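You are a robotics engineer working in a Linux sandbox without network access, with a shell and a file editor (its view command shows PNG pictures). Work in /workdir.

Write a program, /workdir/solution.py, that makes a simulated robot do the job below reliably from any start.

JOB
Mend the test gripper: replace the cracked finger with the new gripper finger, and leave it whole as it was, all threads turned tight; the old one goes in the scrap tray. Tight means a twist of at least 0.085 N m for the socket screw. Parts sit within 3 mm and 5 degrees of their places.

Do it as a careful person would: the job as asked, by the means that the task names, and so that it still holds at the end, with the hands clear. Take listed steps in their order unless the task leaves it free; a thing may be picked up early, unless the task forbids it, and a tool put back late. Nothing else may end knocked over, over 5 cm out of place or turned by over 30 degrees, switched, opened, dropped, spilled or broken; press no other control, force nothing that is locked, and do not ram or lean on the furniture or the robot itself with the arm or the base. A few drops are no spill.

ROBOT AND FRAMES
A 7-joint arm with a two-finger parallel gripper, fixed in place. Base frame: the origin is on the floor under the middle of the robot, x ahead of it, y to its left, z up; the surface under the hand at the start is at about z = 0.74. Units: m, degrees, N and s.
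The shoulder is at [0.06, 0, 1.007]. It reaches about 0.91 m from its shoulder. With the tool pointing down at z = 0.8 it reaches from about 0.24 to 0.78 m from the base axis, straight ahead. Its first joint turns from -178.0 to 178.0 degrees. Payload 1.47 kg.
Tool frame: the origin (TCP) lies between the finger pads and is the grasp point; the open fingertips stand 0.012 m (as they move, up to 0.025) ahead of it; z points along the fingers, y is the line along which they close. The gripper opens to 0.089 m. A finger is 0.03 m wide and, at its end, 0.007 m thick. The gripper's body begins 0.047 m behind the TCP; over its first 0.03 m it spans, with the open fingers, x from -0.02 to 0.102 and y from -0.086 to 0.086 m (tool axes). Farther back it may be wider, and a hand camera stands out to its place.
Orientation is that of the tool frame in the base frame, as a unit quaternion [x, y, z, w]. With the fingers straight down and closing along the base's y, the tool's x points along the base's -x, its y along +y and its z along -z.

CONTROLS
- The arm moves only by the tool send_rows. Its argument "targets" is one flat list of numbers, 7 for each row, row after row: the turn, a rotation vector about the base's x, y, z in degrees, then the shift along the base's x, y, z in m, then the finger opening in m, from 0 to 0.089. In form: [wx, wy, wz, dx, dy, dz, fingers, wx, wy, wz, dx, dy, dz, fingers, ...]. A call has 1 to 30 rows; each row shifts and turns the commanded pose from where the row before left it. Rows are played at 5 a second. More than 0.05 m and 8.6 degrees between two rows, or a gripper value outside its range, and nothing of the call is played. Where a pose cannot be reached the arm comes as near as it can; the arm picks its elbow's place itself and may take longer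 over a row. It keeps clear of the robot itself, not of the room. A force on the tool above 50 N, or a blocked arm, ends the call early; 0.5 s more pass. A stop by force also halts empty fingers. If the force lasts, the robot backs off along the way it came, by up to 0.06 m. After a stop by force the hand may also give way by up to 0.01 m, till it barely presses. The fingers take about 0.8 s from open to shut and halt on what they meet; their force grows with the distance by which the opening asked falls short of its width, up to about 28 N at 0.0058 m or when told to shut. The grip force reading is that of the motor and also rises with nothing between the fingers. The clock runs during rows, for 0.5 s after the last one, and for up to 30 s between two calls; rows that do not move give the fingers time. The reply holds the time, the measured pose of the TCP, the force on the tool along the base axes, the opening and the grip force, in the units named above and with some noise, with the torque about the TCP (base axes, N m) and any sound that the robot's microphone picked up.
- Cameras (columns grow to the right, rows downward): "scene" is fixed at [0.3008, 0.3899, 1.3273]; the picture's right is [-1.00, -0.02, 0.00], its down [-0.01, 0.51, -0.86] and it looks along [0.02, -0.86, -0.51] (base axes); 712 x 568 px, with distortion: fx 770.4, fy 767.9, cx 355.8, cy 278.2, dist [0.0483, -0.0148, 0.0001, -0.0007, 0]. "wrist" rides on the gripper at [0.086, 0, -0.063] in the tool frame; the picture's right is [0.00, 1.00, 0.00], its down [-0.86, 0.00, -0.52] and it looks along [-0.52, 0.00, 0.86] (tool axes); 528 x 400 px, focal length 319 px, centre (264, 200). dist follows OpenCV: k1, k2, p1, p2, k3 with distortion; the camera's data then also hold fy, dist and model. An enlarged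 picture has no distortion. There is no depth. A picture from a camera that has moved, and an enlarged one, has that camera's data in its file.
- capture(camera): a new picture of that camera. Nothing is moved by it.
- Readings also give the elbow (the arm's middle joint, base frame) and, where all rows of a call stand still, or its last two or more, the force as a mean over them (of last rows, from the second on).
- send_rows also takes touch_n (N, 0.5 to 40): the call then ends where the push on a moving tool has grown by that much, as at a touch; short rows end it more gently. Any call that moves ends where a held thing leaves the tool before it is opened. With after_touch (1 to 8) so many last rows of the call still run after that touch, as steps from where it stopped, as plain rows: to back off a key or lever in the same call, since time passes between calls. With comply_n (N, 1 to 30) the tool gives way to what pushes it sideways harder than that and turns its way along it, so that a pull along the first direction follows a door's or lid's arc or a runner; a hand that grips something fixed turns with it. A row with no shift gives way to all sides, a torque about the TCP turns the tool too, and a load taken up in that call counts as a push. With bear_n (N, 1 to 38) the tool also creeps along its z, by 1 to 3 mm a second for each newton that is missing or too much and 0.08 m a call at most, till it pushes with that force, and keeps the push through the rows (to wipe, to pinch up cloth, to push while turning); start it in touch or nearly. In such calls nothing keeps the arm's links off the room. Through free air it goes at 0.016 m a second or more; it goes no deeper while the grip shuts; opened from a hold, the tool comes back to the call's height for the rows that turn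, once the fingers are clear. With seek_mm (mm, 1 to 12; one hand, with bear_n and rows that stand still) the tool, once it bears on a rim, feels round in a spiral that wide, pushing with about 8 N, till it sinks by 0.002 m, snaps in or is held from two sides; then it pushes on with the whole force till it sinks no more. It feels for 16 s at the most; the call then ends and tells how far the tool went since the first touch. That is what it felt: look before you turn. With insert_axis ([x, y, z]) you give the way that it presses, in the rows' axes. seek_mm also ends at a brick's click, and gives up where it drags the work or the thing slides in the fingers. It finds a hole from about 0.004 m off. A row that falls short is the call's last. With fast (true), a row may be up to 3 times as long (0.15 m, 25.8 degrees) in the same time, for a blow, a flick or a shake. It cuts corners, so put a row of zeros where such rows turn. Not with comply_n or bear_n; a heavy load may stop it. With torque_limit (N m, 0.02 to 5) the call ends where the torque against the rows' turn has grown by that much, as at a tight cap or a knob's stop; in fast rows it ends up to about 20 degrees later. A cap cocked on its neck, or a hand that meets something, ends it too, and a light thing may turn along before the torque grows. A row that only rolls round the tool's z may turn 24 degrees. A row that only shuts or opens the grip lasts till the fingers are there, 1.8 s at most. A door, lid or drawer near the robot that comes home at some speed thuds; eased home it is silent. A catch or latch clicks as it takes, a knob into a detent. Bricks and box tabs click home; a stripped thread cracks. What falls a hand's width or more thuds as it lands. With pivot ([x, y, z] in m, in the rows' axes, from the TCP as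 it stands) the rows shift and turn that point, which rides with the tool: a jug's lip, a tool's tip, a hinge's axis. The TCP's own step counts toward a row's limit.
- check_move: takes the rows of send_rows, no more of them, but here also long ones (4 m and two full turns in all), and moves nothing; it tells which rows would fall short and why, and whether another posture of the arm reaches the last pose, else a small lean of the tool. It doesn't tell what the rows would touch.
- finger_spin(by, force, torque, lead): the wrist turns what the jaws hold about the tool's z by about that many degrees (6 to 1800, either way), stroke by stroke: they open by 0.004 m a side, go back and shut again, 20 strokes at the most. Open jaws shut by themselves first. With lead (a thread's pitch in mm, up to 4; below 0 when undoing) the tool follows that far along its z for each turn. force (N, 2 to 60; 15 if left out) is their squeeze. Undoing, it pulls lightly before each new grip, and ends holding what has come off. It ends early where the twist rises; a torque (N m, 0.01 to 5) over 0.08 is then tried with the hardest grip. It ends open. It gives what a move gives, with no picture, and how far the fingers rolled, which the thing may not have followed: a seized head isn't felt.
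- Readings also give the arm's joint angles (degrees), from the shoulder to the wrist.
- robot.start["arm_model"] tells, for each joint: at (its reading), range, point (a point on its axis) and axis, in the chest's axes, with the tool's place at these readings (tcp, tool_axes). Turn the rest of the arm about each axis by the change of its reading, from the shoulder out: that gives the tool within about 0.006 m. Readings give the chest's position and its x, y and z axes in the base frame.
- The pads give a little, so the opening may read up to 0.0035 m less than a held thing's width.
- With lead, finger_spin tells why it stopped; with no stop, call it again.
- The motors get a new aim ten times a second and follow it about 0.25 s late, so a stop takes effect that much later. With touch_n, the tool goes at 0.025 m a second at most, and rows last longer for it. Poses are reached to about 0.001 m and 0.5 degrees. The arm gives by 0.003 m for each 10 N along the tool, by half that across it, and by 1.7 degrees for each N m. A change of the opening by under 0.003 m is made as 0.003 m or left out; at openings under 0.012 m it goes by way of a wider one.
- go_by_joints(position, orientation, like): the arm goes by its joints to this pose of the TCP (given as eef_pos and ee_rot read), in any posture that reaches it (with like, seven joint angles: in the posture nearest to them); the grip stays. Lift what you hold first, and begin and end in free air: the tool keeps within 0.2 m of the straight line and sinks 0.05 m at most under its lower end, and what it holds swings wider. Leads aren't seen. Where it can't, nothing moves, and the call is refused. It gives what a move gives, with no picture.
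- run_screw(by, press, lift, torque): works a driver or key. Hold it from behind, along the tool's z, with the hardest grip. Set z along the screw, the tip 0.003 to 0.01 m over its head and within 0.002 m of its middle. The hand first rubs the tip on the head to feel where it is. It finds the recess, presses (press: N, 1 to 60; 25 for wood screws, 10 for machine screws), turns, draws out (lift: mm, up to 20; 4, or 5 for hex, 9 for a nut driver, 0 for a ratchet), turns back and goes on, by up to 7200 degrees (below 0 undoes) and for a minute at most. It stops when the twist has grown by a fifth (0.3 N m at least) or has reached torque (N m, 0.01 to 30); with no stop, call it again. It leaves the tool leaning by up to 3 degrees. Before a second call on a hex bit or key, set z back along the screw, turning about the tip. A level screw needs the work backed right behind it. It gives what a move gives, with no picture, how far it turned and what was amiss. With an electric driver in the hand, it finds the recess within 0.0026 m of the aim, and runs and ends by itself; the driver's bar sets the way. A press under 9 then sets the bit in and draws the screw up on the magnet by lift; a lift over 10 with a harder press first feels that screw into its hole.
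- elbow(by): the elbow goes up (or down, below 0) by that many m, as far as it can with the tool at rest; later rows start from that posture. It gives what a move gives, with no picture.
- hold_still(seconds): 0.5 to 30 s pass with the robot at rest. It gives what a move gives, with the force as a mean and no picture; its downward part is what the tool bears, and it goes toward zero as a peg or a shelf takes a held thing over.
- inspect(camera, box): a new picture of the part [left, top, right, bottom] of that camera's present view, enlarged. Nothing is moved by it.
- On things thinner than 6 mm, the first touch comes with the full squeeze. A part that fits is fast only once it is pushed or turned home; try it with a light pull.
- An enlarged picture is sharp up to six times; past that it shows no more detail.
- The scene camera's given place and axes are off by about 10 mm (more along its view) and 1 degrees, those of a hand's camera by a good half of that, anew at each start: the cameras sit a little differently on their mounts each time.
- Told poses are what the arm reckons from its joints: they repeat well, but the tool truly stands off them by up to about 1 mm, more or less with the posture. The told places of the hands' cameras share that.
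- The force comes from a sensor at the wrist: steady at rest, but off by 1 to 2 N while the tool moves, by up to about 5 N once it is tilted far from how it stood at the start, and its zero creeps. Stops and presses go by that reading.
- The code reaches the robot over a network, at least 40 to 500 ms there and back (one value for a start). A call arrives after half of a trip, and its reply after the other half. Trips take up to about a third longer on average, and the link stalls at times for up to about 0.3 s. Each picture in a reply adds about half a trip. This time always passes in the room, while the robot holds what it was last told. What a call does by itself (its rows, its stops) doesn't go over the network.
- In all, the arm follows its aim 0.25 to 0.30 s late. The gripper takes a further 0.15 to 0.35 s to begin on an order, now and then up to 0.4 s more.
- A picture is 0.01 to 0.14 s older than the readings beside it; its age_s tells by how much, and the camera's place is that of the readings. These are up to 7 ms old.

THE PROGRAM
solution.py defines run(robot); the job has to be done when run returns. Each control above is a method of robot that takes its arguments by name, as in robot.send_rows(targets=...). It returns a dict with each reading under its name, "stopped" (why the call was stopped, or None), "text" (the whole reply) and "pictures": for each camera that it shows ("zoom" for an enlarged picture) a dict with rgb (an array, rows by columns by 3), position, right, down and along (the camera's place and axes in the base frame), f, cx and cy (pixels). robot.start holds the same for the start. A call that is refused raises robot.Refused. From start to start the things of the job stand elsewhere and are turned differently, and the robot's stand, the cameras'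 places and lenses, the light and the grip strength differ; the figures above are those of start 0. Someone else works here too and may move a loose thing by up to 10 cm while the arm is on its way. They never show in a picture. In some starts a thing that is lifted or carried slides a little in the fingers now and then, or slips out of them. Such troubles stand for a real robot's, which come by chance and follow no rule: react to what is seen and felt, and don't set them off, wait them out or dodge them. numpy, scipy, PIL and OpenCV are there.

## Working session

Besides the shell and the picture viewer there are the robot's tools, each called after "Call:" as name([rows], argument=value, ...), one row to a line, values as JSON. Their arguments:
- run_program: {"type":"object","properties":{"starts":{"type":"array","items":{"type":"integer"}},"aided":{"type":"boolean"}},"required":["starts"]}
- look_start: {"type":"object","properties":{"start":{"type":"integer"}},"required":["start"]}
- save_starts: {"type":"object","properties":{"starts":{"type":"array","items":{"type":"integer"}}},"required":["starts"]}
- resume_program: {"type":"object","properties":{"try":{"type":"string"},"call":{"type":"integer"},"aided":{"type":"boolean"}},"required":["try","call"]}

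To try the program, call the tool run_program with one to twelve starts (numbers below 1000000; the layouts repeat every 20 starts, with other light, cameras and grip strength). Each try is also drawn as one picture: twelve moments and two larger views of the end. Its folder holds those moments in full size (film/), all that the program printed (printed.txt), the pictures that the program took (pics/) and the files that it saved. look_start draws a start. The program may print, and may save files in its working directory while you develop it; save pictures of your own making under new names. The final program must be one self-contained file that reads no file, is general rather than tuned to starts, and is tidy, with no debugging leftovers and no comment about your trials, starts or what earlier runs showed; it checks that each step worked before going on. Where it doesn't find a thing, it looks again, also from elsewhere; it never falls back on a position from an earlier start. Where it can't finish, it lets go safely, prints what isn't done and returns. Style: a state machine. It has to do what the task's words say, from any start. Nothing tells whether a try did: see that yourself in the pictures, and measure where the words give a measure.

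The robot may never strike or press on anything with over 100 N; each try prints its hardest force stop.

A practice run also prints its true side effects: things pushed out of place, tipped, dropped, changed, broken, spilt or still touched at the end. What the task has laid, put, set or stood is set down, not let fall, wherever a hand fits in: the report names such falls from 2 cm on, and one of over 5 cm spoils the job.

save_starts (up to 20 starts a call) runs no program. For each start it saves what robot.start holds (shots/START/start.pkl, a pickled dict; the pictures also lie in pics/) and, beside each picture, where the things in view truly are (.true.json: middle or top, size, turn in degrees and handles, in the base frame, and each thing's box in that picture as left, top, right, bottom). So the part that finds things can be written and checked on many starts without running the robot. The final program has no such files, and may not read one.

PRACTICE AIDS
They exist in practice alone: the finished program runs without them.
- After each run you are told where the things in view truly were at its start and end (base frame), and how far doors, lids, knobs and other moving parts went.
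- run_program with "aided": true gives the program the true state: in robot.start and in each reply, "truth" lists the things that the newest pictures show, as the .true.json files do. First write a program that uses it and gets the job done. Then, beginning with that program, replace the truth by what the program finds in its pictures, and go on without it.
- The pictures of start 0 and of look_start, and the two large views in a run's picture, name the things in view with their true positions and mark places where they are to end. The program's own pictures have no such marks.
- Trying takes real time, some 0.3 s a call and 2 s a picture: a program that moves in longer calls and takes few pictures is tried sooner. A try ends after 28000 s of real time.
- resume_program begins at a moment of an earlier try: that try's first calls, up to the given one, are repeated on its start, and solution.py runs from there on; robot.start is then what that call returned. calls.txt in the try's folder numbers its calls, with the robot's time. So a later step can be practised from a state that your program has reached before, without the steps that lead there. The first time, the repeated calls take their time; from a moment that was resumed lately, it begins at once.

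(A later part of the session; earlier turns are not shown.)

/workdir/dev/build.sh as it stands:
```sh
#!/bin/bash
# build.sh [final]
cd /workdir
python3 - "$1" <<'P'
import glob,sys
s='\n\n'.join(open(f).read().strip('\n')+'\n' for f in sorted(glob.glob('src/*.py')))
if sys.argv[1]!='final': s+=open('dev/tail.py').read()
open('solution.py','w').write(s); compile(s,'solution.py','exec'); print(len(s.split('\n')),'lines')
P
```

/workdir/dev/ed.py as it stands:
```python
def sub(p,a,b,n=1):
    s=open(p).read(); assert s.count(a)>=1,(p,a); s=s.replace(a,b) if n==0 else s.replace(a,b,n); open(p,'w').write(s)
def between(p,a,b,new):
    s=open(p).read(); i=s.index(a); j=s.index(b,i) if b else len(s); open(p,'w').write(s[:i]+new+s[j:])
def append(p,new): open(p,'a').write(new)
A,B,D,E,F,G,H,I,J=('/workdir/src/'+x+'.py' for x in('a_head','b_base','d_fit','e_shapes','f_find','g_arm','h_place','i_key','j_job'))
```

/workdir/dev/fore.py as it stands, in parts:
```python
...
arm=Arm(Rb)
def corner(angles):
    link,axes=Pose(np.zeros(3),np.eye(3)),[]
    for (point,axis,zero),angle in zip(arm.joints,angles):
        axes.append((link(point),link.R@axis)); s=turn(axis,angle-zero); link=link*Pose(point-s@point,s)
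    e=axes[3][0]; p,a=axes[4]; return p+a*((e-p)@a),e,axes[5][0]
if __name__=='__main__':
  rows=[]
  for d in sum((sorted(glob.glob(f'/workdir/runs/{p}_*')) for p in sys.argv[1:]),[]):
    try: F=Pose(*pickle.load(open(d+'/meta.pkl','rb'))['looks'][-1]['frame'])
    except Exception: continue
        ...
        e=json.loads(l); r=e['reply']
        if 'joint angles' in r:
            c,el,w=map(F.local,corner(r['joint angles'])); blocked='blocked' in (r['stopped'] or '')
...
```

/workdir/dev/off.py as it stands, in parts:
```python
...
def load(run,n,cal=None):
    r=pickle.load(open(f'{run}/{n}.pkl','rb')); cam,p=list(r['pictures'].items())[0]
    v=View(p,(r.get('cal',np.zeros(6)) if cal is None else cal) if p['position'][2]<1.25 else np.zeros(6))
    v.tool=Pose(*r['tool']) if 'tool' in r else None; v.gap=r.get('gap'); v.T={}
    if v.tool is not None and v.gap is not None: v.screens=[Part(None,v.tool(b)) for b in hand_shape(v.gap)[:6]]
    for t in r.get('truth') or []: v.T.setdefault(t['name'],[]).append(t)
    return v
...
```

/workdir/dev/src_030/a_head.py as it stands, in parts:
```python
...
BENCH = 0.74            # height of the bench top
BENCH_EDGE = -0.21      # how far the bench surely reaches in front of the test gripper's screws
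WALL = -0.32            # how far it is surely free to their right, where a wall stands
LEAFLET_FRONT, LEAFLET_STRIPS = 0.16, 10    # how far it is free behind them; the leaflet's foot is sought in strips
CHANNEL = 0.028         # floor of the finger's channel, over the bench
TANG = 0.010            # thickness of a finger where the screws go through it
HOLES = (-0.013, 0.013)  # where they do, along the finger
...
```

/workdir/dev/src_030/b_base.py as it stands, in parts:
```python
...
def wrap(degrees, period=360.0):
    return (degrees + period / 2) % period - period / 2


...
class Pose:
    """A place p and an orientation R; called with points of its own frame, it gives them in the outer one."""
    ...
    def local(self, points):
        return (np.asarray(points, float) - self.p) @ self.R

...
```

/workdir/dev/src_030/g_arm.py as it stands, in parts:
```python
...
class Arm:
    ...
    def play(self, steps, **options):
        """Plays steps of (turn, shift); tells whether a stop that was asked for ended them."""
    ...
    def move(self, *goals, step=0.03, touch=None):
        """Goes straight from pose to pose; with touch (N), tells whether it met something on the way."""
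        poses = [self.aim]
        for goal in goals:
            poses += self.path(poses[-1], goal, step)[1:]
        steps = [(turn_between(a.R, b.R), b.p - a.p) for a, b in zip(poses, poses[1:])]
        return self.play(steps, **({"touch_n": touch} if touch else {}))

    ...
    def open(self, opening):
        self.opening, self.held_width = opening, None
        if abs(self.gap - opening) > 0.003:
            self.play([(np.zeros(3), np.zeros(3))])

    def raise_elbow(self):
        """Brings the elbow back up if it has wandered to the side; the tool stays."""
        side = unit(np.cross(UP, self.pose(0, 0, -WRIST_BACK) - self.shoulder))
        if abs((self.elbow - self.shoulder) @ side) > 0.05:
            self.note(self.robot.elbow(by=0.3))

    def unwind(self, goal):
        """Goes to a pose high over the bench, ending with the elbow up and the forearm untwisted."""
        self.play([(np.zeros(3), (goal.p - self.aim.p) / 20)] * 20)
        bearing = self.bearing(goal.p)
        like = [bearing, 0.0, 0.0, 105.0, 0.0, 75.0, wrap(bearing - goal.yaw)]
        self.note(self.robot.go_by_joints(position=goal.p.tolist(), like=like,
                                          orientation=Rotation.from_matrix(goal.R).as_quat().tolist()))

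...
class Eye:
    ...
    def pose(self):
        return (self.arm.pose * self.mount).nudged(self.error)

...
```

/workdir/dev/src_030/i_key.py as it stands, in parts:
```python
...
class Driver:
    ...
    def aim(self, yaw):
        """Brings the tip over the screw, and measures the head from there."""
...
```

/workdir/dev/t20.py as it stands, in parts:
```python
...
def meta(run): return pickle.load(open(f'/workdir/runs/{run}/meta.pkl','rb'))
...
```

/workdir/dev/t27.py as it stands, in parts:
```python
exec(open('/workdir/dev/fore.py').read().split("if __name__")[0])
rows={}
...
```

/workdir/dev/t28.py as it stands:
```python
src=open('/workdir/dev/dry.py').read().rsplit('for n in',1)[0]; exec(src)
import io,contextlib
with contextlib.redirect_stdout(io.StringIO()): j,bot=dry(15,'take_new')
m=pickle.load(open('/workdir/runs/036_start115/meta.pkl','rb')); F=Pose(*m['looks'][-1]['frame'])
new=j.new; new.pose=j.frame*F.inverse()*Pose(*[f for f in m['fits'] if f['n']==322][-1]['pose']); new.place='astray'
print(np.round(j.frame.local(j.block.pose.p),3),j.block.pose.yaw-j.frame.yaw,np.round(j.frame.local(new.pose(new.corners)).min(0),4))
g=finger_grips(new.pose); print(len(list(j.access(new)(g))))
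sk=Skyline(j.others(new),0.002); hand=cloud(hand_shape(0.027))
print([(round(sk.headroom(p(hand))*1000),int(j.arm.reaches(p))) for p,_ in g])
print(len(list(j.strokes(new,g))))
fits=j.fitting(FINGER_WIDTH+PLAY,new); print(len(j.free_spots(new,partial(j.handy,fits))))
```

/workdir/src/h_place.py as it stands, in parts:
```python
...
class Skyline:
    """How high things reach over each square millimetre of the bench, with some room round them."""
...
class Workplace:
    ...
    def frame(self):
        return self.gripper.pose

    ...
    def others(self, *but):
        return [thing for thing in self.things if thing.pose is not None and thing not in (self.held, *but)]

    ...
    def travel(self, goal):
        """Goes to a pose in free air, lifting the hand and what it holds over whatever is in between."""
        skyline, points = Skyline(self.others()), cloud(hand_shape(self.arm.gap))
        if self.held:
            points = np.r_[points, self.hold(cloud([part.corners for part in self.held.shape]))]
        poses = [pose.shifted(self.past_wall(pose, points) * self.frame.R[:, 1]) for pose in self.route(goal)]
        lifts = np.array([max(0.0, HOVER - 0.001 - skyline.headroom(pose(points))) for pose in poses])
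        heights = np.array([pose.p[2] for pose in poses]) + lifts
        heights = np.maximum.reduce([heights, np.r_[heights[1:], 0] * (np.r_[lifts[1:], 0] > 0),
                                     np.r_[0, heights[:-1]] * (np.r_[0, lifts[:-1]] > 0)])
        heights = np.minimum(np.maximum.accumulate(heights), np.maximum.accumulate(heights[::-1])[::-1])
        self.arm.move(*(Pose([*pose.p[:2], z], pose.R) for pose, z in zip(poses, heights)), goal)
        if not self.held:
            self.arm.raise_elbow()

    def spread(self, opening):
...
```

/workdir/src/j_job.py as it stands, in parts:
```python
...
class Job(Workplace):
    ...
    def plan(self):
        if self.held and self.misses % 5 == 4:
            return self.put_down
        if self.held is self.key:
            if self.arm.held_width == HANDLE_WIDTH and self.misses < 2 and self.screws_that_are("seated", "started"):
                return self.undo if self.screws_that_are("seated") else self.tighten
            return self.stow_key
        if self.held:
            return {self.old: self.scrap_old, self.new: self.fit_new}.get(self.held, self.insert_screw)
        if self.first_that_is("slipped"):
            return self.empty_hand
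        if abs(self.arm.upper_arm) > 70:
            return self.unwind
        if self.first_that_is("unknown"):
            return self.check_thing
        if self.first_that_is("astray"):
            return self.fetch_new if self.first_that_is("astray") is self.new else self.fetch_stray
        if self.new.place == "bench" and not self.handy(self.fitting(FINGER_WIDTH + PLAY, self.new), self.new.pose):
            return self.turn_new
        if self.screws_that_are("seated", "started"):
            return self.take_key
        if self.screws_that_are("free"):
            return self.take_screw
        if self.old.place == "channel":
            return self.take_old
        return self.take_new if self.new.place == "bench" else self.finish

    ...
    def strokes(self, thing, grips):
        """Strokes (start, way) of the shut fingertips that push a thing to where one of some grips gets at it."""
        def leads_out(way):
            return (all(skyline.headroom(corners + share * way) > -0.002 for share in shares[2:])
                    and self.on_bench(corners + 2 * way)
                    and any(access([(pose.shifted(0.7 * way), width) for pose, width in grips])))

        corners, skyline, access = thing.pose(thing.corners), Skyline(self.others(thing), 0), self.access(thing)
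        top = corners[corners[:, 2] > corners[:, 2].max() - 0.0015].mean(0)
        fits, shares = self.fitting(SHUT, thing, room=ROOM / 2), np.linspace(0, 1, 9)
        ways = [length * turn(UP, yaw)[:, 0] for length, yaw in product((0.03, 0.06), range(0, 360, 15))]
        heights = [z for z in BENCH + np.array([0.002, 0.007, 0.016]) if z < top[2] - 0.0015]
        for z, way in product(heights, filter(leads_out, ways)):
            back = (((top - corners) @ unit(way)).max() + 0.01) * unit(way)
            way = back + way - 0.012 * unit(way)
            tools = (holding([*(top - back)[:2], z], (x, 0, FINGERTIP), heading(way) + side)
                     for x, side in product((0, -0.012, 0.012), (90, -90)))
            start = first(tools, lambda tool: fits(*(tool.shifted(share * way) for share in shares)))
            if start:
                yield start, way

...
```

```bash
cd /workdir; cat src/i_key.py; cat dev/tail.py 2>/dev/null || cat src/tail.py
```

```text
# ---------------------------------------------------------------- working the screws with the key

UNDO, DO_UP = 1, -1     # senses of turning, anticlockwise from above


class Driver:
    """Turns a screw stroke by stroke. Between strokes the key stands in the socket while the hand swings back."""

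    def __init__(self, work, screw, sense):
        self.work, self.arm, self.screw, self.sense = work, work.arm, screw, sense
        self.top = screw.pose(0, 0, SCREW_LENGTH)
        self.loose = self.top[2] > SEAT + 0.3 * FREE
        self.deepest = min(0.008, self.top[2] - SEAT + HEAD - 0.0006)     # any deeper, and the tip is beside the head
        self.low, self.high = self.offsets()
        self.turned = 0.0

    def socket(self):
        """Where the key's tip should be by now."""
        top = np.clip(self.top[2] + self.sense * self.turned / 360 * PITCH, SEAT, SEAT + FREE)
        return np.array([*self.top[:2], top - SOCKET])

    def key_yaw(self, offset):
        """The key's heading when the tool heads some degrees off straight out."""
        return self.arm.bearing(self.top) + offset - self.work.hold.yaw

    def offsets(self):
        """The ends of the longest run of tool headings at which the key can stand upright on the screw."""
        fits, runs = self.work.fitting(HANDLE_WIDTH), [[]]
        for offset in range(-150, 151, 15):
            if fits(self.work.tool_for(Pose.flat(self.top, self.key_yaw(offset)))):
                runs[-1].append(offset)
            else:
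                runs.append([])
        run = max(runs, key=len)
        if len(run) < 6:
            raise Trouble("there is no room to turn the key")
        return run[0], run[-1]

    def aim(self, yaw):
        """Brings the tip over the screw, and measures the head from there."""
        work = self.work
        work.travel(work.tool_for(Pose.flat(self.top + HOVER * UP, yaw)))
        view, guess = work.look(self.top, 0.04), Pose(self.top - SCREW_LENGTH * UP, np.eye(3))
        screw, share = fit_shape([view], screw_shape()[:1], lambda d: guess.shifted([*d, 0]), 2, 0.002)
        if share > 0.6:
            self.top = screw(0, 0, SCREW_LENGTH)

    def room(self, way):
        """How far the key can turn one way, in the hold in which it has been brought."""
        return min(self.high + self.arm.wrist if way > 0 else -self.arm.wrist - self.low, self.arm.wrist_room(way))

    def swing(self, degrees):
        """Turns the key about its tip while pressing it down; tells whether the twist rose."""
        pivot = self.work.held_pose().p - self.arm.pose.p
        return self.arm.twist(degrees, 7.5, bear_n=4, insert_axis=[0, 0, -1], pivot=pivot.tolist(), torque_limit=0.12)

    def feel(self):
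        """Presses the key on and turns it to and fro, until it has sunk in and drives; gives how deep it is."""
        self.arm.play([(np.zeros(3), np.zeros(3))] * 4, bear_n=4, insert_axis=[0, 0, -1])
        way, depth = DO_UP if self.room(DO_UP) > 60 else UNDO, 0.0
        for _ in range(6):
            way, sunk = way if self.room(way) > 30 else -way, depth > 0.0027
            stiff = self.swing(way * min(40 if sunk else 75, self.room(way)))
            depth = self.top[2] - self.work.held_pose().p[2]
            if stiff or sunk or not 0.0006 < depth < self.deepest:
                break
        return depth

    def enter(self):
        """Sets the key into the socket. A loose screw is at once turned as far as the hand goes."""
        work, far_end = self.work, self.low if self.sense == UNDO else self.high
        yaw = self.key_yaw(far_end if self.loose else np.clip(-self.arm.wrist, self.low, self.high))
        work.gauge_key(yaw)
        self.aim(yaw)
        for hop in HOPS[:7]:
            work.settle(Pose.flat(self.top + 0.7 * hop + 0.008 * UP, yaw))
            depth = self.feel()
            if 0.0027 < depth < self.deepest:
                self.top[2] -= max(0.0, depth - 0.0045)
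                if self.loose:
                    self.swing(self.sense * self.room(self.sense))
                    self.count(abs(self.arm.wrist + far_end))
                return
            self.arm.shift(0.012 * UP)
            if not -0.001 < depth < 0.0027:
                break
            work.travel(work.tool_for(Pose.flat(self.top + HOVER * UP, yaw)))
        self.screw.fumbles += 1
        raise Trouble(f"the key did not go into {self.screw.name}")

    def count(self, degrees):
        self.turned += degrees
        self.screw.pose = Pose(self.socket() + (SOCKET - SCREW_LENGTH) * UP, self.screw.pose.R)

    def let_go(self):
        """Leaves the key standing and raises the hand clear of it."""
        self.work.let_go(self.work.held_pose(), OPEN)
        self.arm.move(Pose(self.socket() + (KEY_LENGTH + 0.03) * UP, tool_down(self.arm.pose.yaw)))

    def regrip(self, skew):
        """Takes hold of the handle as far back as the wrist goes; the closing jaws may turn it by up to `skew`."""
        work, arm, sense = self.work, self.arm, self.sense
        self.let_go()

        def swing_back():
            room = arm.wrist_room(-sense)
            ahead = (sense * (arm.pose.yaw - work.key.pose.yaw) - room) % 180
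            back = room if ahead <= skew else room - (180 - ahead)
            if abs(back) > 3:
                arm.twist(-sense * back, 24)

        swing_back()
        key = work.see_standing_key(self.socket(), SOCKET)
        leaning = not standing(key, 3.5)
        skew = 4 if leaning else skew
        swing_back()
        upright = Pose.flat(self.socket(), key.yaw + wrap(arm.pose.yaw - key.yaw, 180))
        if leaning:
            grip = key_grip(key, wrap(arm.pose.yaw - upright.yaw))
            arm.move(grip.nudged([0, 0, 0, 0, 0, -0.03]), grip, step=0.01)
            work.grasp(work.key, HANDLE_WIDTH)
            arm.move(work.tool_for(upright), step=0.004)
        else:
            arm.move(Pose(self.socket() + KEY_LENGTH * UP, tool_down(arm.pose.yaw)), step=0.015)
            work.key.pose = upright.nudged([0, -key.R[2, 0], 0, 0, 0, 0])
            work.grasp(work.key, HANDLE_WIDTH)
        self.turned += sense * wrap(upright.yaw - key.yaw)

    def stroke(self, degrees, per_row, limit):
        """Turns by so much at most, as far as the wrist goes; tells whether the twist rose by `limit` before."""
        wrist, degrees = self.arm.wrist, min(degrees, self.arm.wrist_room(self.sense))
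        stiff = self.arm.twist(self.sense * degrees, per_row, bear_n=3, torque_limit=limit)
        self.count(abs(self.arm.wrist - wrist) * self.arm.gearing)
        return stiff

    def undo(self):
        """Runs the screw out; tells whether it is free.

        A screw that is nearly free would not hold the key up. So the last stroke begins well before that, and the key
        is not let go at all in a screw that is loose already.
        """
        needed = (SEAT + FREE - self.top[2]) / PITCH * 360 + 50
        while needed - self.turned > 230 and not self.loose:
            self.regrip(26)
            room = self.arm.wrist_room(UNDO)
            if self.stroke(max(20, room - 180) if 50 < needed - self.turned - room < 180 else room, 24, 0.6):
                raise Trouble(f"{self.screw.name} does not turn")
        return self.turned >= needed

    def do_up(self):
        """Runs the screw in, more gently near its seat, and then pulls it tight."""
        brisk = (self.top[2] - SEAT) / PITCH * 360 - 450
        while self.turned < brisk + 1800:
            early = self.turned < brisk
            self.regrip(26 if early else 4)
            if self.stroke(360, 24 if early else 12, 0.12):
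                for _ in range(8):
                    if abs(self.arm.torque[2]) < TIGHT and self.arm.wrist_room(self.sense) > 0:
                        self.arm.twist(self.sense * 4, 4)
                if abs(self.arm.torque[2]) >= TIGHT:
                    self.arm.twist(-self.sense * 6, 6)
                    return True
        raise Trouble(f"{self.screw.name} does not come tight")


# ================================================================ dev only
import json, pickle, traceback
DEV = dict(n=0, tag='', T={}, looks=[], fits=[], t=0.0)
NOTE = open('notes.txt', 'w')
def note(*a):
    NOTE.write(f"[{DEV['n']} t{DEV['t']:.0f}] " + ' '.join(str(x) for x in a) + '\n'); NOTE.flush()
def mm(v): return np.round(np.asarray(v) * 1000, 1).tolist()
class Logged:
    def __init__(s, robot):
        s._r = robot; s.start = robot.start; s.Refused = robot.Refused; s.f = open('log.jsonl', 'w')
    def __getattr__(s, name):
        fn = getattr(s._r, name)
        def call(**k):
            r = fn(**k); DEV['n'] += 1; DEV['t'] = r.get('t', DEV['t']); T = {}
            for t in r.get('truth', []) or []: T.setdefault(t['name'], []).append(t)
            DEV['T'].update(T); DEV['last'] = r
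            d = {a: b for a, b in r.items() if a != 'pictures'}
            s.f.write(json.dumps({'n': DEV['n'], 'tag': DEV['tag'], 'call': name, 'args': k, 'reply': d}, default=lambda x: np.asarray(x).tolist()) + '\n'); s.f.flush()
            for l in r.get('text', '').split('\n'):
                if 'heard' in l: note('  ', l[:80])
            return r
        return call
_look = Eye.look
def look(self, at=None, width=None):
    v = _look(self, at, width); v.n = DEV['n']; p = list(DEV['last']['pictures'].values())[0]
    DEV['looks'].append(dict(n=v.n, tag=DEV['tag'], cam={k: x for k, x in p.items() if k != 'rgb'}, cal=self.error.copy(), tool=(self.arm.pose.p, self.arm.pose.R), gap=self.arm.gap, truth=DEV['last'].get('truth'),
                             hold=(JOB.held.name, JOB.hold.p, JOB.hold.R) if JOB.held else None, frame=(JOB.frame.p, JOB.frame.R) if JOB.frame else None))
    return v
Eye.look = look
_fit = fit_shape
def fit_shape(views, parts, *a):
    pose, share = _fit(views, parts, *a)
    if not DEV.get('quiet'): keep(views, parts, pose, share)
    return pose, share
def keep(views, parts, pose, share):
    DEV['fits'].append(dict(n=DEV['n'], tag=DEV['tag'], share=share, pose=(pose.p, pose.R), px=[(v.n, np.concatenate([v.project(pose(p[v.shows(pose(p))])) for _, p, _ in outline(v, pose, parts)] + [np.zeros((0, 2))]).astype(np.float16)) for v in views]))
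    DEV['share'] = share
_best = fit_best
def fit_best(views, parts, *a):
    DEV['quiet'] = True; pose, share = _best(views, parts, *a); DEV['quiet'] = False
    keep(views, parts, pose, share); return pose, share
_free = fit_freely
def fit_freely(views, parts, *a):
    DEV['quiet'] = True; pose, share = _free(views, parts, *a); DEV['quiet'] = False
    keep(views, parts, pose, share); return pose, share
_search = search
def search(views, marks, *a, **k):
    pose, score = _search(views, marks, *a, **k); DEV['score'] = score
    if DEV['tag'] != 'check_thing' and len(views) > 1 or marks is GRIPPER_MARKS: note('  search', marks[0][0], round(score, 2))
    return pose, score
_mount = fit_mount
def fit_mount(*a):
    r = _mount(*a); note('  cal', mm(r[0]), 'worst', mm(r[2]), 'z', mm(r[1].p[2])); return r
def spy(cls, name, after=None):
    fn = getattr(cls, name)
    def call(self, *a, **k):
        r = fn(self, *a, **k)
        try: note('  ', name, after(self, r, *a) if after else '')
        except Exception as e: note('  ', name, 'spy failed', repr(e))
        return r
    setattr(cls, name, call)
def state(name):
    fn = getattr(Job, name)
    def call(self):
        DEV['tag'] = name
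        if name != 'plan': note(name.upper())
        try: return fn(self)
        except Exception as e: note('!!', type(e).__name__, e, f"q{DEV.get('share', 0):.2f} s{DEV.get('score', 0):.2f}"); raise
    call.__name__ = name; setattr(Job, name, call)
lean = lambda R: np.round(np.degrees(R[:2, 2]), 1).tolist()
def true_hold(job):
    n = {'the hex key': 'hex key', 'the new finger': 'gripper finger', 'the cracked finger': 'cracked finger'}.get(job.held.name, 'socket screw')
    if n not in DEV['T']: return ''
    c = min((np.array(t['centre']) for t in DEV['T'][n]), key=lambda c: np.linalg.norm(c - job.arm.pose.p))
    return f'true centre {mm(job.arm.pose.local(c))}'
def true_of(job, thing):
    n = {'the hex key': 'hex key', 'the new finger': 'gripper finger', 'the cracked finger': 'cracked finger'}.get(thing.name, 'socket screw')
    mid = thing.pose((thing.corners.min(0) + thing.corners.max(0)) / 2)
    if n not in DEV['T']: return f'mid {mm(job.frame.local(mid))}'
    t = min(DEV['T'][n], key=lambda t: np.linalg.norm(t['centre'] - mid))
    return f"mid {mm(job.frame.local(mid))} true {mm(job.frame.local(t['centre']))} tilt {t.get('tilt')}"
spy(Workplace, 'fit_held', lambda s, r, *a: f"{mm(r.p)} was {mm(s.hold.p)} lean {lean(r.R)} q{DEV['share']:.2f} {true_hold(s)}")
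spy(Workplace, 'see_key_lean', lambda s, r: f"lean {lean(s.hold.R)} {true_hold(s)}")
spy(Driver, 'aim', lambda s, r, *a: f"{mm(s.work.frame.local(s.top))} q{DEV['share']:.2f}")
spy(Workplace, 'probe', lambda s, r, *a: mm(r))
spy(Workplace, 'gauge_key', lambda s, r, *a: mm(s.hold.p))
spy(Workplace, 'take', lambda s, r, t, *a: f"{t.name} hold {mm(s.hold.p)} {lean(s.hold.R)} pitch {np.degrees(np.arccos(min(1, -s.arm.pose.R[2, 2]))):.0f} {true_hold(s)}")
spy(Workplace, 'spot', lambda s, r, t: f"{t.name} {mm(s.frame.local(r[0](t.fall.middle)))} y{wrap(r[0].yaw - s.frame.yaw):.0f} n{len(r)}")
spy(Workplace, 'locate', lambda s, r, t: f"{t.name} {true_of(s, t)} up {np.round(t.pose.R[2], 2).tolist()} y{wrap(t.pose.yaw - s.frame.yaw):.1f} q{DEV['share']:.2f}")
spy(Workplace, 'lay', lambda s, r, p, *a: f"{mm(s.frame.local(p.p))} y{wrap(p.yaw - s.frame.yaw):.0f}")
for n in ('key_place', 'old_place', 'new_place', 'screw_place'): spy(Job, n, lambda s, r, *a: r)
spy(Workplace, 'confirm', lambda s, r, t, *a: f"{t.name} {mm(s.frame.local(t.pose.p))} y{wrap(t.pose.yaw - s.frame.yaw):.1f} q{DEV['share']:.2f}")
spy(Workplace, 'find', lambda s, r, t, *a: f"{t.name} {mm(s.frame.local(t.pose.p))} y{wrap(t.pose.yaw - s.frame.yaw):.1f} q{[round(f['share'], 2) for f in DEV['fits'][-2:]]}")
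spy(Job, 'measure_screws', lambda s, r: f"{[mm(s.frame.local(s.screws[x].pose.p) - [x, 0, 0.023]) for x in r]}  yaw {s.frame.yaw:.2f}")
spy(Workplace, 'see_standing_key', lambda s, r, *a: f"lean {lean(r.R)} s{DEV['score']:.2f} q{DEV['share']:.2f} true tilt {DEV['T'].get('hex key', [{}])[0].get('tilt')}")
spy(Driver, 'swing', lambda s, r, *a: f"{a[0]:.0f} stiff {r} tip {mm((s.work.held_pose().p - s.top) @ s.work.frame.R)} F{DEV['last']['ft_force']}")
spy(Driver, 'stroke', lambda s, r, *a: f"stiff {r} turned {s.turned:.0f} tip {mm(s.work.held_pose().p - s.socket())} F{DEV['last']['ft_force']} T{s.arm.torque[2]}")
spy(Driver, 'do_up', lambda s, r: f"T{s.arm.torque[2]}")
for name in 'find_gripper calibrate survey plan take_key undo tighten unwind stow_key take_screw insert_screw take_old scrap_old turn_new take_new fit_new check_thing fetch_stray fetch_new empty_hand put_down finish clear_hand'.split(): state(name)
def run(robot):
    global JOB
    JOB = Job(Logged(robot))
    try: JOB.run()
    except Exception: print(traceback.format_exc()[-330:])
    finally: pickle.dump({k: DEV[k] for k in ('looks', 'fits')}, open('meta.pkl', 'wb')); print('t', DEV['t'], 'calls', DEV['n'])
```

```bash
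cd /workdir; export OMP_NUM_THREADS=1; python3 dev/fore.py 036 030 029; python3 dev/t28.py; cat dev/lt.py
```

```text
-0.234 036_start5 288 fetch_stray [-0.43, -0.23, 0.54] elb -0.19 wr -0.17 q3 -113.4 BLOCKED  (forearm on something
-0.222 036_start5 366 check_thing [-0.54, -0.22, 0.57] elb -0.17 wr -0.23 q3 -81.0 BLOCKED  (forearm on something
[-0.178 -0.165 -0.128 -0.08  -0.021]
-0.234 036_start5 288 fetch_stray [-0.43, -0.23, 0.54] elb -0.19 wr -0.17 q3 -113.4 BLOCKED  (forearm on something
-0.203 036_start65 324 check_thing [-0.53, -0.2, 0.58] elb -0.16 wr -0.2 q3 -77.5 
-0.169 036_start125 183 undo [-0.33, -0.17, 0.54] elb -0.14 wr -0.03 q3 61.6 
-0.166 030_start105 178 undo [-0.33, -0.17, 0.55] elb -0.14 wr -0.03 q3 61.4 
-0.164 036_start45 193 undo [-0.33, -0.16, 0.55] elb -0.14 wr -0.03 q3 61.2 
-0.163 030_start106 181 undo [-0.34, -0.16, 0.52] elb -0.13 wr -0.03 q3 55.2 
-0.146 036_start97 22 survey [-0.53, -0.15, 0.58] elb -0.12 wr -0.01 q3 -36.4 
-0.145 029_start97 22 survey [-0.53, -0.14, 0.58] elb -0.12 wr -0.01 q3 -36.2 
-0.129 036_start112 178 undo [-0.34, -0.13, 0.55] elb -0.1 wr -0.03 q3 59.6 
-0.128 030_start103 131 undo [-0.35, -0.13, 0.52] elb -0.09 wr -0.03 q3 53.3 
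-0.124 029_start92 161 undo [-0.34, -0.12, 0.55] elb -0.09 wr -0.02 q3 58.7 
-0.124 030_start102 182 stow_key [-0.3, -0.12, 0.56] elb -0.09 wr -0.17 q3 29.9 
[-0.048 -0.171  0.   ] -93.00000000000001 [-0.1431 -0.2261 -0.0027]
0
[(-52, 1), (-52, 1), (-52, 1), (-52, 1), (-52, 1), (-52, 1), (-50, 1), (-49, 1), (-47, 1), (-53, 1), (-53, 1), (-46, 1), (-46, 1), (-43, 1), (6, 1), (-50, 1), (-52, 1), (-15, 1)]
0
69
import json,sys
L=[json.loads(l) for l in open(f'runs/{sys.argv[1]}/log.jsonl')]
for e in L[int(sys.argv[2]):int(sys.argv[3]) if len(sys.argv)>3 else None]:
    r=e['reply']
    if 'eef_pos' in r: print(e['n'],len(e['args'].get('targets',[]))//7,r['eef_pos'],r['finger_gap'],r['ft_force'],(r['stopped'] or '')[:50])
```

```bash
cd /workdir; export OMP_NUM_THREADS=1; cat > dev/t29.py <<'E'
sys_args=__import__('sys').argv
exec(open('/workdir/dev/fore.py').read().split("if __name__")[0].replace("import json","import sys,json"))
d='/workdir/runs/'+sys.argv[1]; F=Pose(*pickle.load(open(d+'/meta.pkl','rb'))['looks'][-1]['frame'])
print('frame',F.p,F.yaw,'shoulder',F.local(arm.shoulder))
for l in open(d+'/log.jsonl'):
    e=json.loads(l); r=e['reply']
    if int(sys.argv[2])<=e['n']<=int(sys.argv[3]) and 'joint angles' in r:
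        c,el,w=map(F.local,corner(r['joint angles'])); P=Pose(r['eef_pos'],Rotation.from_quat(r['ee_rot']).as_matrix())
        print(e['n'],e['tag'],e['call'],len(e['args'].get('targets',[]))//7,'tcp',np.round(F.local(P.p),2),'yaw',round(wrap(P.yaw-F.yaw)),'z',np.round(P.R[:,2]@F.R,2),'c',round(c[1],3),'el',np.round(el,2),np.round(r['joint angles']).astype(int),(r['stopped'] or '')[:30])
E
python3 dev/t29.py 036_start5 278 295; python3 dev/t29.py 036_start5 358 372; python3 dev/t29.py 036_start65 316 328
```

```text
frame [0.41809502 0.39685903 0.74      ] 45.15632785519766 shoulder [-0.53404735 -0.02595328  0.267     ]
278 fetch_stray send_rows 9 tcp [-0.17  0.    0.05] yaw -90 z [-0.    0.07 -1.  ] c -0.017 el [-0.48 -0.02  0.56] [ 63   1 -15 151   9  28  85] 
279 fetch_stray send_rows 12 tcp [-0.17  0.    0.03] yaw -90 z [-0.    0.07 -1.  ] c -0.008 el [-0.46 -0.01  0.55] [ 63   5 -14 151  13  24  82] stopped in row 9: the force on
280 fetch_stray send_rows 1 tcp [-0.17  0.    0.03] yaw -90 z [-0.    0.07 -1.  ] c -0.008 el [-0.46 -0.01  0.55] [ 63   5 -14 151  12  24  83] 
281 fetch_stray send_rows 3 tcp [-0.17 -0.    0.08] yaw -90 z [ 0.    0.07 -1.  ] c -0.028 el [-0.5  -0.03  0.56] [ 62  -4 -14 150   5  34  88] 
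282 check_thing send_rows 1 tcp [-0.17 -0.    0.08] yaw -90 z [ 0.    0.07 -1.  ] c -0.028 el [-0.5  -0.03  0.56] [ 62  -4 -14 150   5  34  88] 
283 check_thing send_rows 8 tcp [-0.18  0.01  0.14] yaw -56 z [ 0.  0. -1.] c -0.039 el [-0.55 -0.04  0.56] [ 63 -14 -12 147  -4  46  65] 
285 check_thing send_rows 19 tcp [-0.17 -0.01  0.13] yaw 65 z [ 0. -0. -1.] c -0.07 el [-0.55 -0.07  0.56] [ 79 -15 -31 147 -11  46 -53] 
287 fetch_stray send_rows 1 tcp [-0.17 -0.01  0.13] yaw 65 z [ 0. -0. -1.] c -0.07 el [-0.55 -0.07  0.56] [ 79 -15 -31 147 -11  46 -53] 
288 fetch_stray send_rows 15 tcp [-0.17 -0.01  0.08] yaw 86 z [ 0.06  0.8  -0.59] c -0.234 el [-0.49 -0.19  0.51] [ 135  -30 -113  142   31   50 -134] stopped in row 14: the arm was
289 unwind send_rows 1 tcp [-0.17 -0.01  0.08] yaw 86 z [ 0.06  0.8  -0.6 ] c -0.234 el [-0.49 -0.19  0.51] [ 135  -30 -113  142   31   50 -134] 
290 unwind send_rows 10 tcp [-0.11 -0.02  0.25] yaw 86 z [ 0.06  0.8  -0.6 ] c -0.139 el [-0.51 -0.11  0.55] [ 114  -14  -88  125   39   75 -121] 
291 unwind send_rows 20 tcp [-0.03 -0.03  0.25] yaw 86 z [ 0.06  0.8  -0.59] c -0.22 el [-0.45 -0.18  0.51] [ 146  -31 -111  108   26   70 -109] 
292 unwind go_by_joints 0 tcp [-0.03 -0.03  0.25] yaw 0 z [ 0. -0. -1.] c -0.025 el [-0.45 -0.03  0.55] [ 47   6  -3 106   0  68  -1] 
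293 fetch_stray send_rows 1 tcp [-0.03 -0.03  0.25] yaw 0 z [ 0. -0. -1.] c -0.025 el [-0.45 -0.03  0.55] [ 48   6  -3 106   0  68  -1] 
294 fetch_stray send_rows 23 tcp [-0.17 -0.01  0.07] yaw 89 z [ 0.01  0.91 -0.42] c -0.085 el [-0.36 -0.06  0.51] [  42   27  -26  131   62   86 -162] 
295 fetch_stray elbow 0 tcp [-0.17 -0.01  0.07] yaw 89 z [ 0.01  0.91 -0.42] c -0.121 el [-0.38 -0.09  0.51] [  25   24   -9  131   57   80 -160] 
frame [0.41809502 0.39685903 0.74      ] 45.15632785519766 shoulder [-0.53404735 -0.02595328  0.267     ]
358 insert_screw send_rows 1 tcp [-0.16 -0.23  0.06] yaw 179 z [-0.01 -0.   -1.  ] c -0.045 el [-0.42 -0.02  0.54] [ 67  14 -49 137  18  35 139] 
359 insert_screw send_rows 10 tcp [-0.16 -0.23  0.04] yaw 179 z [-0.01 -0.   -1.  ] c -0.041 el [-0.4  -0.02  0.53] [ 64  18 -45 137  23  33 136] stopped in row 10: the force o
361 insert_screw send_rows 1 tcp [-0.16 -0.23  0.04] yaw 179 z [-0.01 -0.   -1.  ] c -0.041 el [-0.4  -0.02  0.53] [ 64  18 -45 137  23  33 136] 
362 insert_screw send_rows 3 tcp [-0.16 -0.23  0.09] yaw 179 z [-0.01 -0.   -1.  ] c -0.056 el [-0.45 -0.03  0.55] [ 70   8 -53 136  10  39 145] 
363 check_thing send_rows 1 tcp [-0.16 -0.23  0.09] yaw 179 z [-0.01 -0.   -1.  ] c -0.056 el [-0.45 -0.03  0.55] [ 70   9 -53 136  10  39 145] 
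364 check_thing send_rows 16 tcp [-0.15 -0.17  0.14] yaw -98 z [-0.05 -0.33 -0.94] c -0.067 el [-0.51 -0.05  0.56] [ 74  -6 -42 139 -32  48 108] 
366 check_thing send_rows 22 tcp [-0.17 -0.23  0.15] yaw 27 z [ 0.01 -0.01 -1.  ] c -0.222 el [-0.57 -0.17  0.52] [102 -31 -81 134 -37  57 -28] stopped in row 22: the arm was
367 unwind send_rows 8 tcp [-0.11 -0.15  0.25] yaw 27 z [ 0.01 -0.01 -1.  ] c -0.18 el [-0.54 -0.15  0.54] [108 -26 -70 120 -26  71 -23] 
368 unwind send_rows 20 tcp [-0.03 -0.03  0.25] yaw 27 z [ 0.01 -0.01 -1.  ] c -0.128 el [-0.45 -0.11  0.54] [ 156  -19 -102  106  -20   70  -13] 
369 unwind go_by_joints 0 tcp [-0.03 -0.03  0.25] yaw 0 z [ 0. -0. -1.] c -0.028 el [-0.45 -0.03  0.55] [ 43   6   1 107   0  68  -1] 
370 check_thing send_rows 16 tcp [-0.17 -0.23  0.15] yaw 31 z [-0.  0. -1.] c -0.073 el [-0.5  -0.05  0.56] [ 28  -3 -12 134  -1  49 -60] 
372 check_thing send_rows 22 tcp [-0.15 -0.17  0.14] yaw -99 z [-0.05 -0.34 -0.94] c -0.038 el [-0.5  -0.03  0.56] [ 17  -4  15 140 -26  46 104] 
frame [0.41754002 0.39776205 0.74      ] 45.35474497544436 shoulder [-0.53438649 -0.02513314  0.267     ]
316 insert_screw send_rows 1 tcp [-0.16 -0.2   0.06] yaw -180 z [ 0.  0. -1.] c -0.035 el [-0.43 -0.02  0.55] [ 75  12 -53 140  18  34 142] 
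317 insert_screw send_rows 10 tcp [-0.16 -0.2   0.04] yaw -180 z [ 0.  0. -1.] c -0.028 el [-0.42 -0.01  0.54] [ 72  16 -49 140  24  31 138] stopped in row 10: the force o
319 insert_screw send_rows 1 tcp [-0.16 -0.2   0.04] yaw -180 z [ 0.  0. -1.] c -0.028 el [-0.41 -0.01  0.54] [ 72  16 -49 140  24  31 138] 
320 insert_screw send_rows 3 tcp [-0.16 -0.2   0.09] yaw -180 z [ 0.  0. -1.] c -0.056 el [-0.47 -0.03  0.56] [ 78   5 -58 140   7  38 150] 
321 check_thing send_rows 1 tcp [-0.16 -0.2   0.09] yaw -180 z [ 0.  0. -1.] c -0.055 el [-0.47 -0.03  0.56] [ 78   5 -58 140   7  38 150] 
322 check_thing send_rows 15 tcp [-0.16 -0.19  0.15] yaw -85 z [-0.   -0.01 -1.  ] c -0.105 el [-0.53 -0.08  0.56] [ 81 -11 -58 137 -12  50  71] 
324 check_thing send_rows 19 tcp [-0.17 -0.2   0.15] yaw 35 z [ 0. -0. -1.] c -0.203 el [-0.56 -0.16  0.53] [101 -28 -78 135 -34  56 -36] 
325 check_thing elbow 0 tcp [-0.17 -0.2   0.15] yaw 35 z [ 0. -0. -1.] c -0.133 el [-0.54 -0.1   0.56] [ 89 -15 -68 137 -18  51 -47] 
327 take_old send_rows 18 tcp [-0.05  0.03  0.31] yaw 0 z [ 0.47  0.   -0.88] c -0.078 el [-0.57 -0.07  0.56] [ 80 -20 -25 131 -19  40  21] 
```

```bash
cd /workdir; export OMP_NUM_THREADS=1; cat > dev/t30.py <<'E'
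import json,glob,collections,numpy as np
C=collections.defaultdict(list); gain=[]
for d in sorted(glob.glob('runs/029_*')+glob.glob('runs/030_*')+glob.glob('runs/036_*')):
    last=None;tag=None
    for l in open(d+'/log.jsonl'):
        e=json.loads(l); r=e['reply']
        if e['tag']!=tag and last: C[e['tag']].append(last['joint angles'][2])
        tag=e['tag']
        if e['call']=='elbow': gain.append((last['joint angles'][2],r['joint angles'][2],round(1000*np.linalg.norm(np.subtract(r['eef_pos'],last['eef_pos'])),1),round(r['t']-last['t'],1),r['text'].split('\n')[0][:60]))
        if 'joint angles' in r: last=r
for k,v in C.items(): v=np.abs(v); print(k,len(v),(v>35).sum(),(v>45).sum(),(v>55).sum(),(v>70).sum())
print(len(gain)); 
for g in gain[::max(1,len(gain)//25)]: print(g)
E
python3 dev/t30.py
```

```text
calibrate 36 0 0 0 0
survey 36 0 0 0 0
take_key 72 13 3 1 0
undo 39 0 0 0 0
stow_key 71 26 22 12 1
check_thing 258 40 16 6 0
take_screw 71 4 2 0 0
insert_screw 74 2 1 1 1
take_old 35 9 6 2 0
scrap_old 37 2 0 0 0
take_new 36 0 0 0 0
fit_new 36 0 0 0 0
tighten 33 0 0 0 0
finish 33 1 0 0 0
clear_hand 36 0 0 0 0
turn_new 20 7 2 2 0
empty_hand 5 0 0 0 0
fetch_stray 24 1 1 0 0
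unwind 3 3 3 3 3
fetch_new 1 0 0 0 0
243
(-34.9, -30.6, np.float64(0.3), 1.0, 't: 51.2')
(-59.9, -25.4, np.float64(0.7), 1.5, 't: 61.0')
(-55.0, -32.5, np.float64(0.6), 1.6, 't: 49.3')
(-45.6, -35.1, np.float64(0.2), 1.1, 't: 86.0')
(-19.5, -12.5, np.float64(0.6), 1.1, 't: 514.1')
(-28.9, -17.1, np.float64(0.2), 1.3, 't: 63.8')
(-35.0, -20.4, np.float64(0.2), 1.3, 't: 479.0')
(-45.7, -33.9, np.float64(1.1), 1.3, 't: 59.1')
(-73.9, -54.1, np.float64(0.7), 1.3, 't: 59.2')
(-49.8, -35.9, np.float64(0.2), 1.4, 't: 499.9')
(-35.6, -21.1, np.float64(0.6), 1.6, 't: 394.2')
(-51.8, -31.4, np.float64(0.8), 1.2, 't: 53.2')
(-46.7, -29.6, np.float64(0.3), 1.3, 't: 472.1')
(-39.4, -19.5, np.float64(0.8), 1.3, 't: 624.7')
(-32.5, -9.4, np.float64(0.6), 1.4, 't: 381.5')
(-38.2, -26.1, np.float64(0.6), 1.2, 't: 342.4')
(-46.9, -20.0, np.float64(0.4), 1.4, 't: 44.0')
(-41.6, -7.6, np.float64(0.5), 1.6, 't: 389.3')
(-34.7, -25.9, np.float64(0.6), 1.0, 't: 340.0')
(-55.9, -30.6, np.float64(0.5), 1.3, 't: 55.2')
(-55.1, -55.1, np.float64(0.1), 1.0, 't: 77.2')
(-29.2, -18.0, np.float64(0.2), 1.1, 't: 32.2')
(-34.6, -21.2, np.float64(1.1), 1.1, 't: 37.7')
(-33.7, -23.7, np.float64(0.3), 1.1, 't: 31.6')
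(-77.5, -68.1, np.float64(0.3), 1.2, 't: 530.6')
(-38.8, -23.5, np.float64(0.4), 1.2, 't: 435.1')
(-23.2, -9.7, np.float64(0.3), 1.3, 't: 474.3')
```

```bash
cd /workdir; export OMP_NUM_THREADS=1; cp -r src dev/src_036; python3 - <<'E'
exec(open('/workdir/dev/ed.py').read())
sub(A,'''WALL = -0.32            # how far it is surely free to their right, where a wall stands
''','''WALL = -0.32            # how far it is surely free to their right, where a wall stands
ELBOW_LIMIT = -0.15     # how far to that side the elbow may go
ELBOW_DRIFT = 0.008     # how far the elbow may wander in one row
''')
sub(G,'''        self.play([(np.zeros(3), (goal.p - self.aim.p) / 20)] * 20)
''','''        for stages_left in range(4, 0, -1):
            self.raise_elbow()
            self.play([(np.zeros(3), (goal.p - self.aim.p) / stages_left / 5)] * 5)
''')
sub(H,'''        self.arm.move(*(Pose([*pose.p[:2], z], pose.R) for pose, z in zip(poses, heights)), goal)
        if not self.held:
            self.arm.raise_elbow()
''','''        self.follow([Pose([*pose.p[:2], z], pose.R) for pose, z in zip(poses, heights)] + [goal])

    def follow(self, poses):
        """Goes along poses in stages, each too short for the elbow to wander to the wall."""
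        def safe_rows():
            return int((self.frame.local(self.arm.elbow)[1] - ELBOW_LIMIT) / ELBOW_DRIFT)

        while poses:
            rows = max(4, safe_rows())
            self.arm.move(*poses[:rows])
            poses = poses[rows:]
            if not self.held or safe_rows() < 4:
                self.arm.raise_elbow()
''')
sub(J,'abs(self.arm.upper_arm) > 70','abs(self.arm.upper_arm) > 45')
sub(J,'''        corners, skyline, access = thing.pose(thing.corners), Skyline(self.others(thing), 0), self.access(thing)
''','''        corners = np.maximum(thing.pose(thing.corners), [-np.inf, -np.inf, BENCH])
        skyline, access = Skyline(self.others(thing), 0), self.access(thing)
''')
E
dev/build.sh; python3 dev/t28.py
```

```text
2220 lines
[-0.048 -0.171  0.   ] -93.00000000000001 [-0.1431 -0.2261 -0.0027]
0
[(-52, 1), (-52, 1), (-52, 1), (-52, 1), (-52, 1), (-52, 1), (-50, 1), (-49, 1), (-47, 1), (-53, 1), (-53, 1), (-46, 1), (-46, 1), (-43, 1), (6, 1), (-50, 1), (-52, 1), (-15, 1)]
18
69
```

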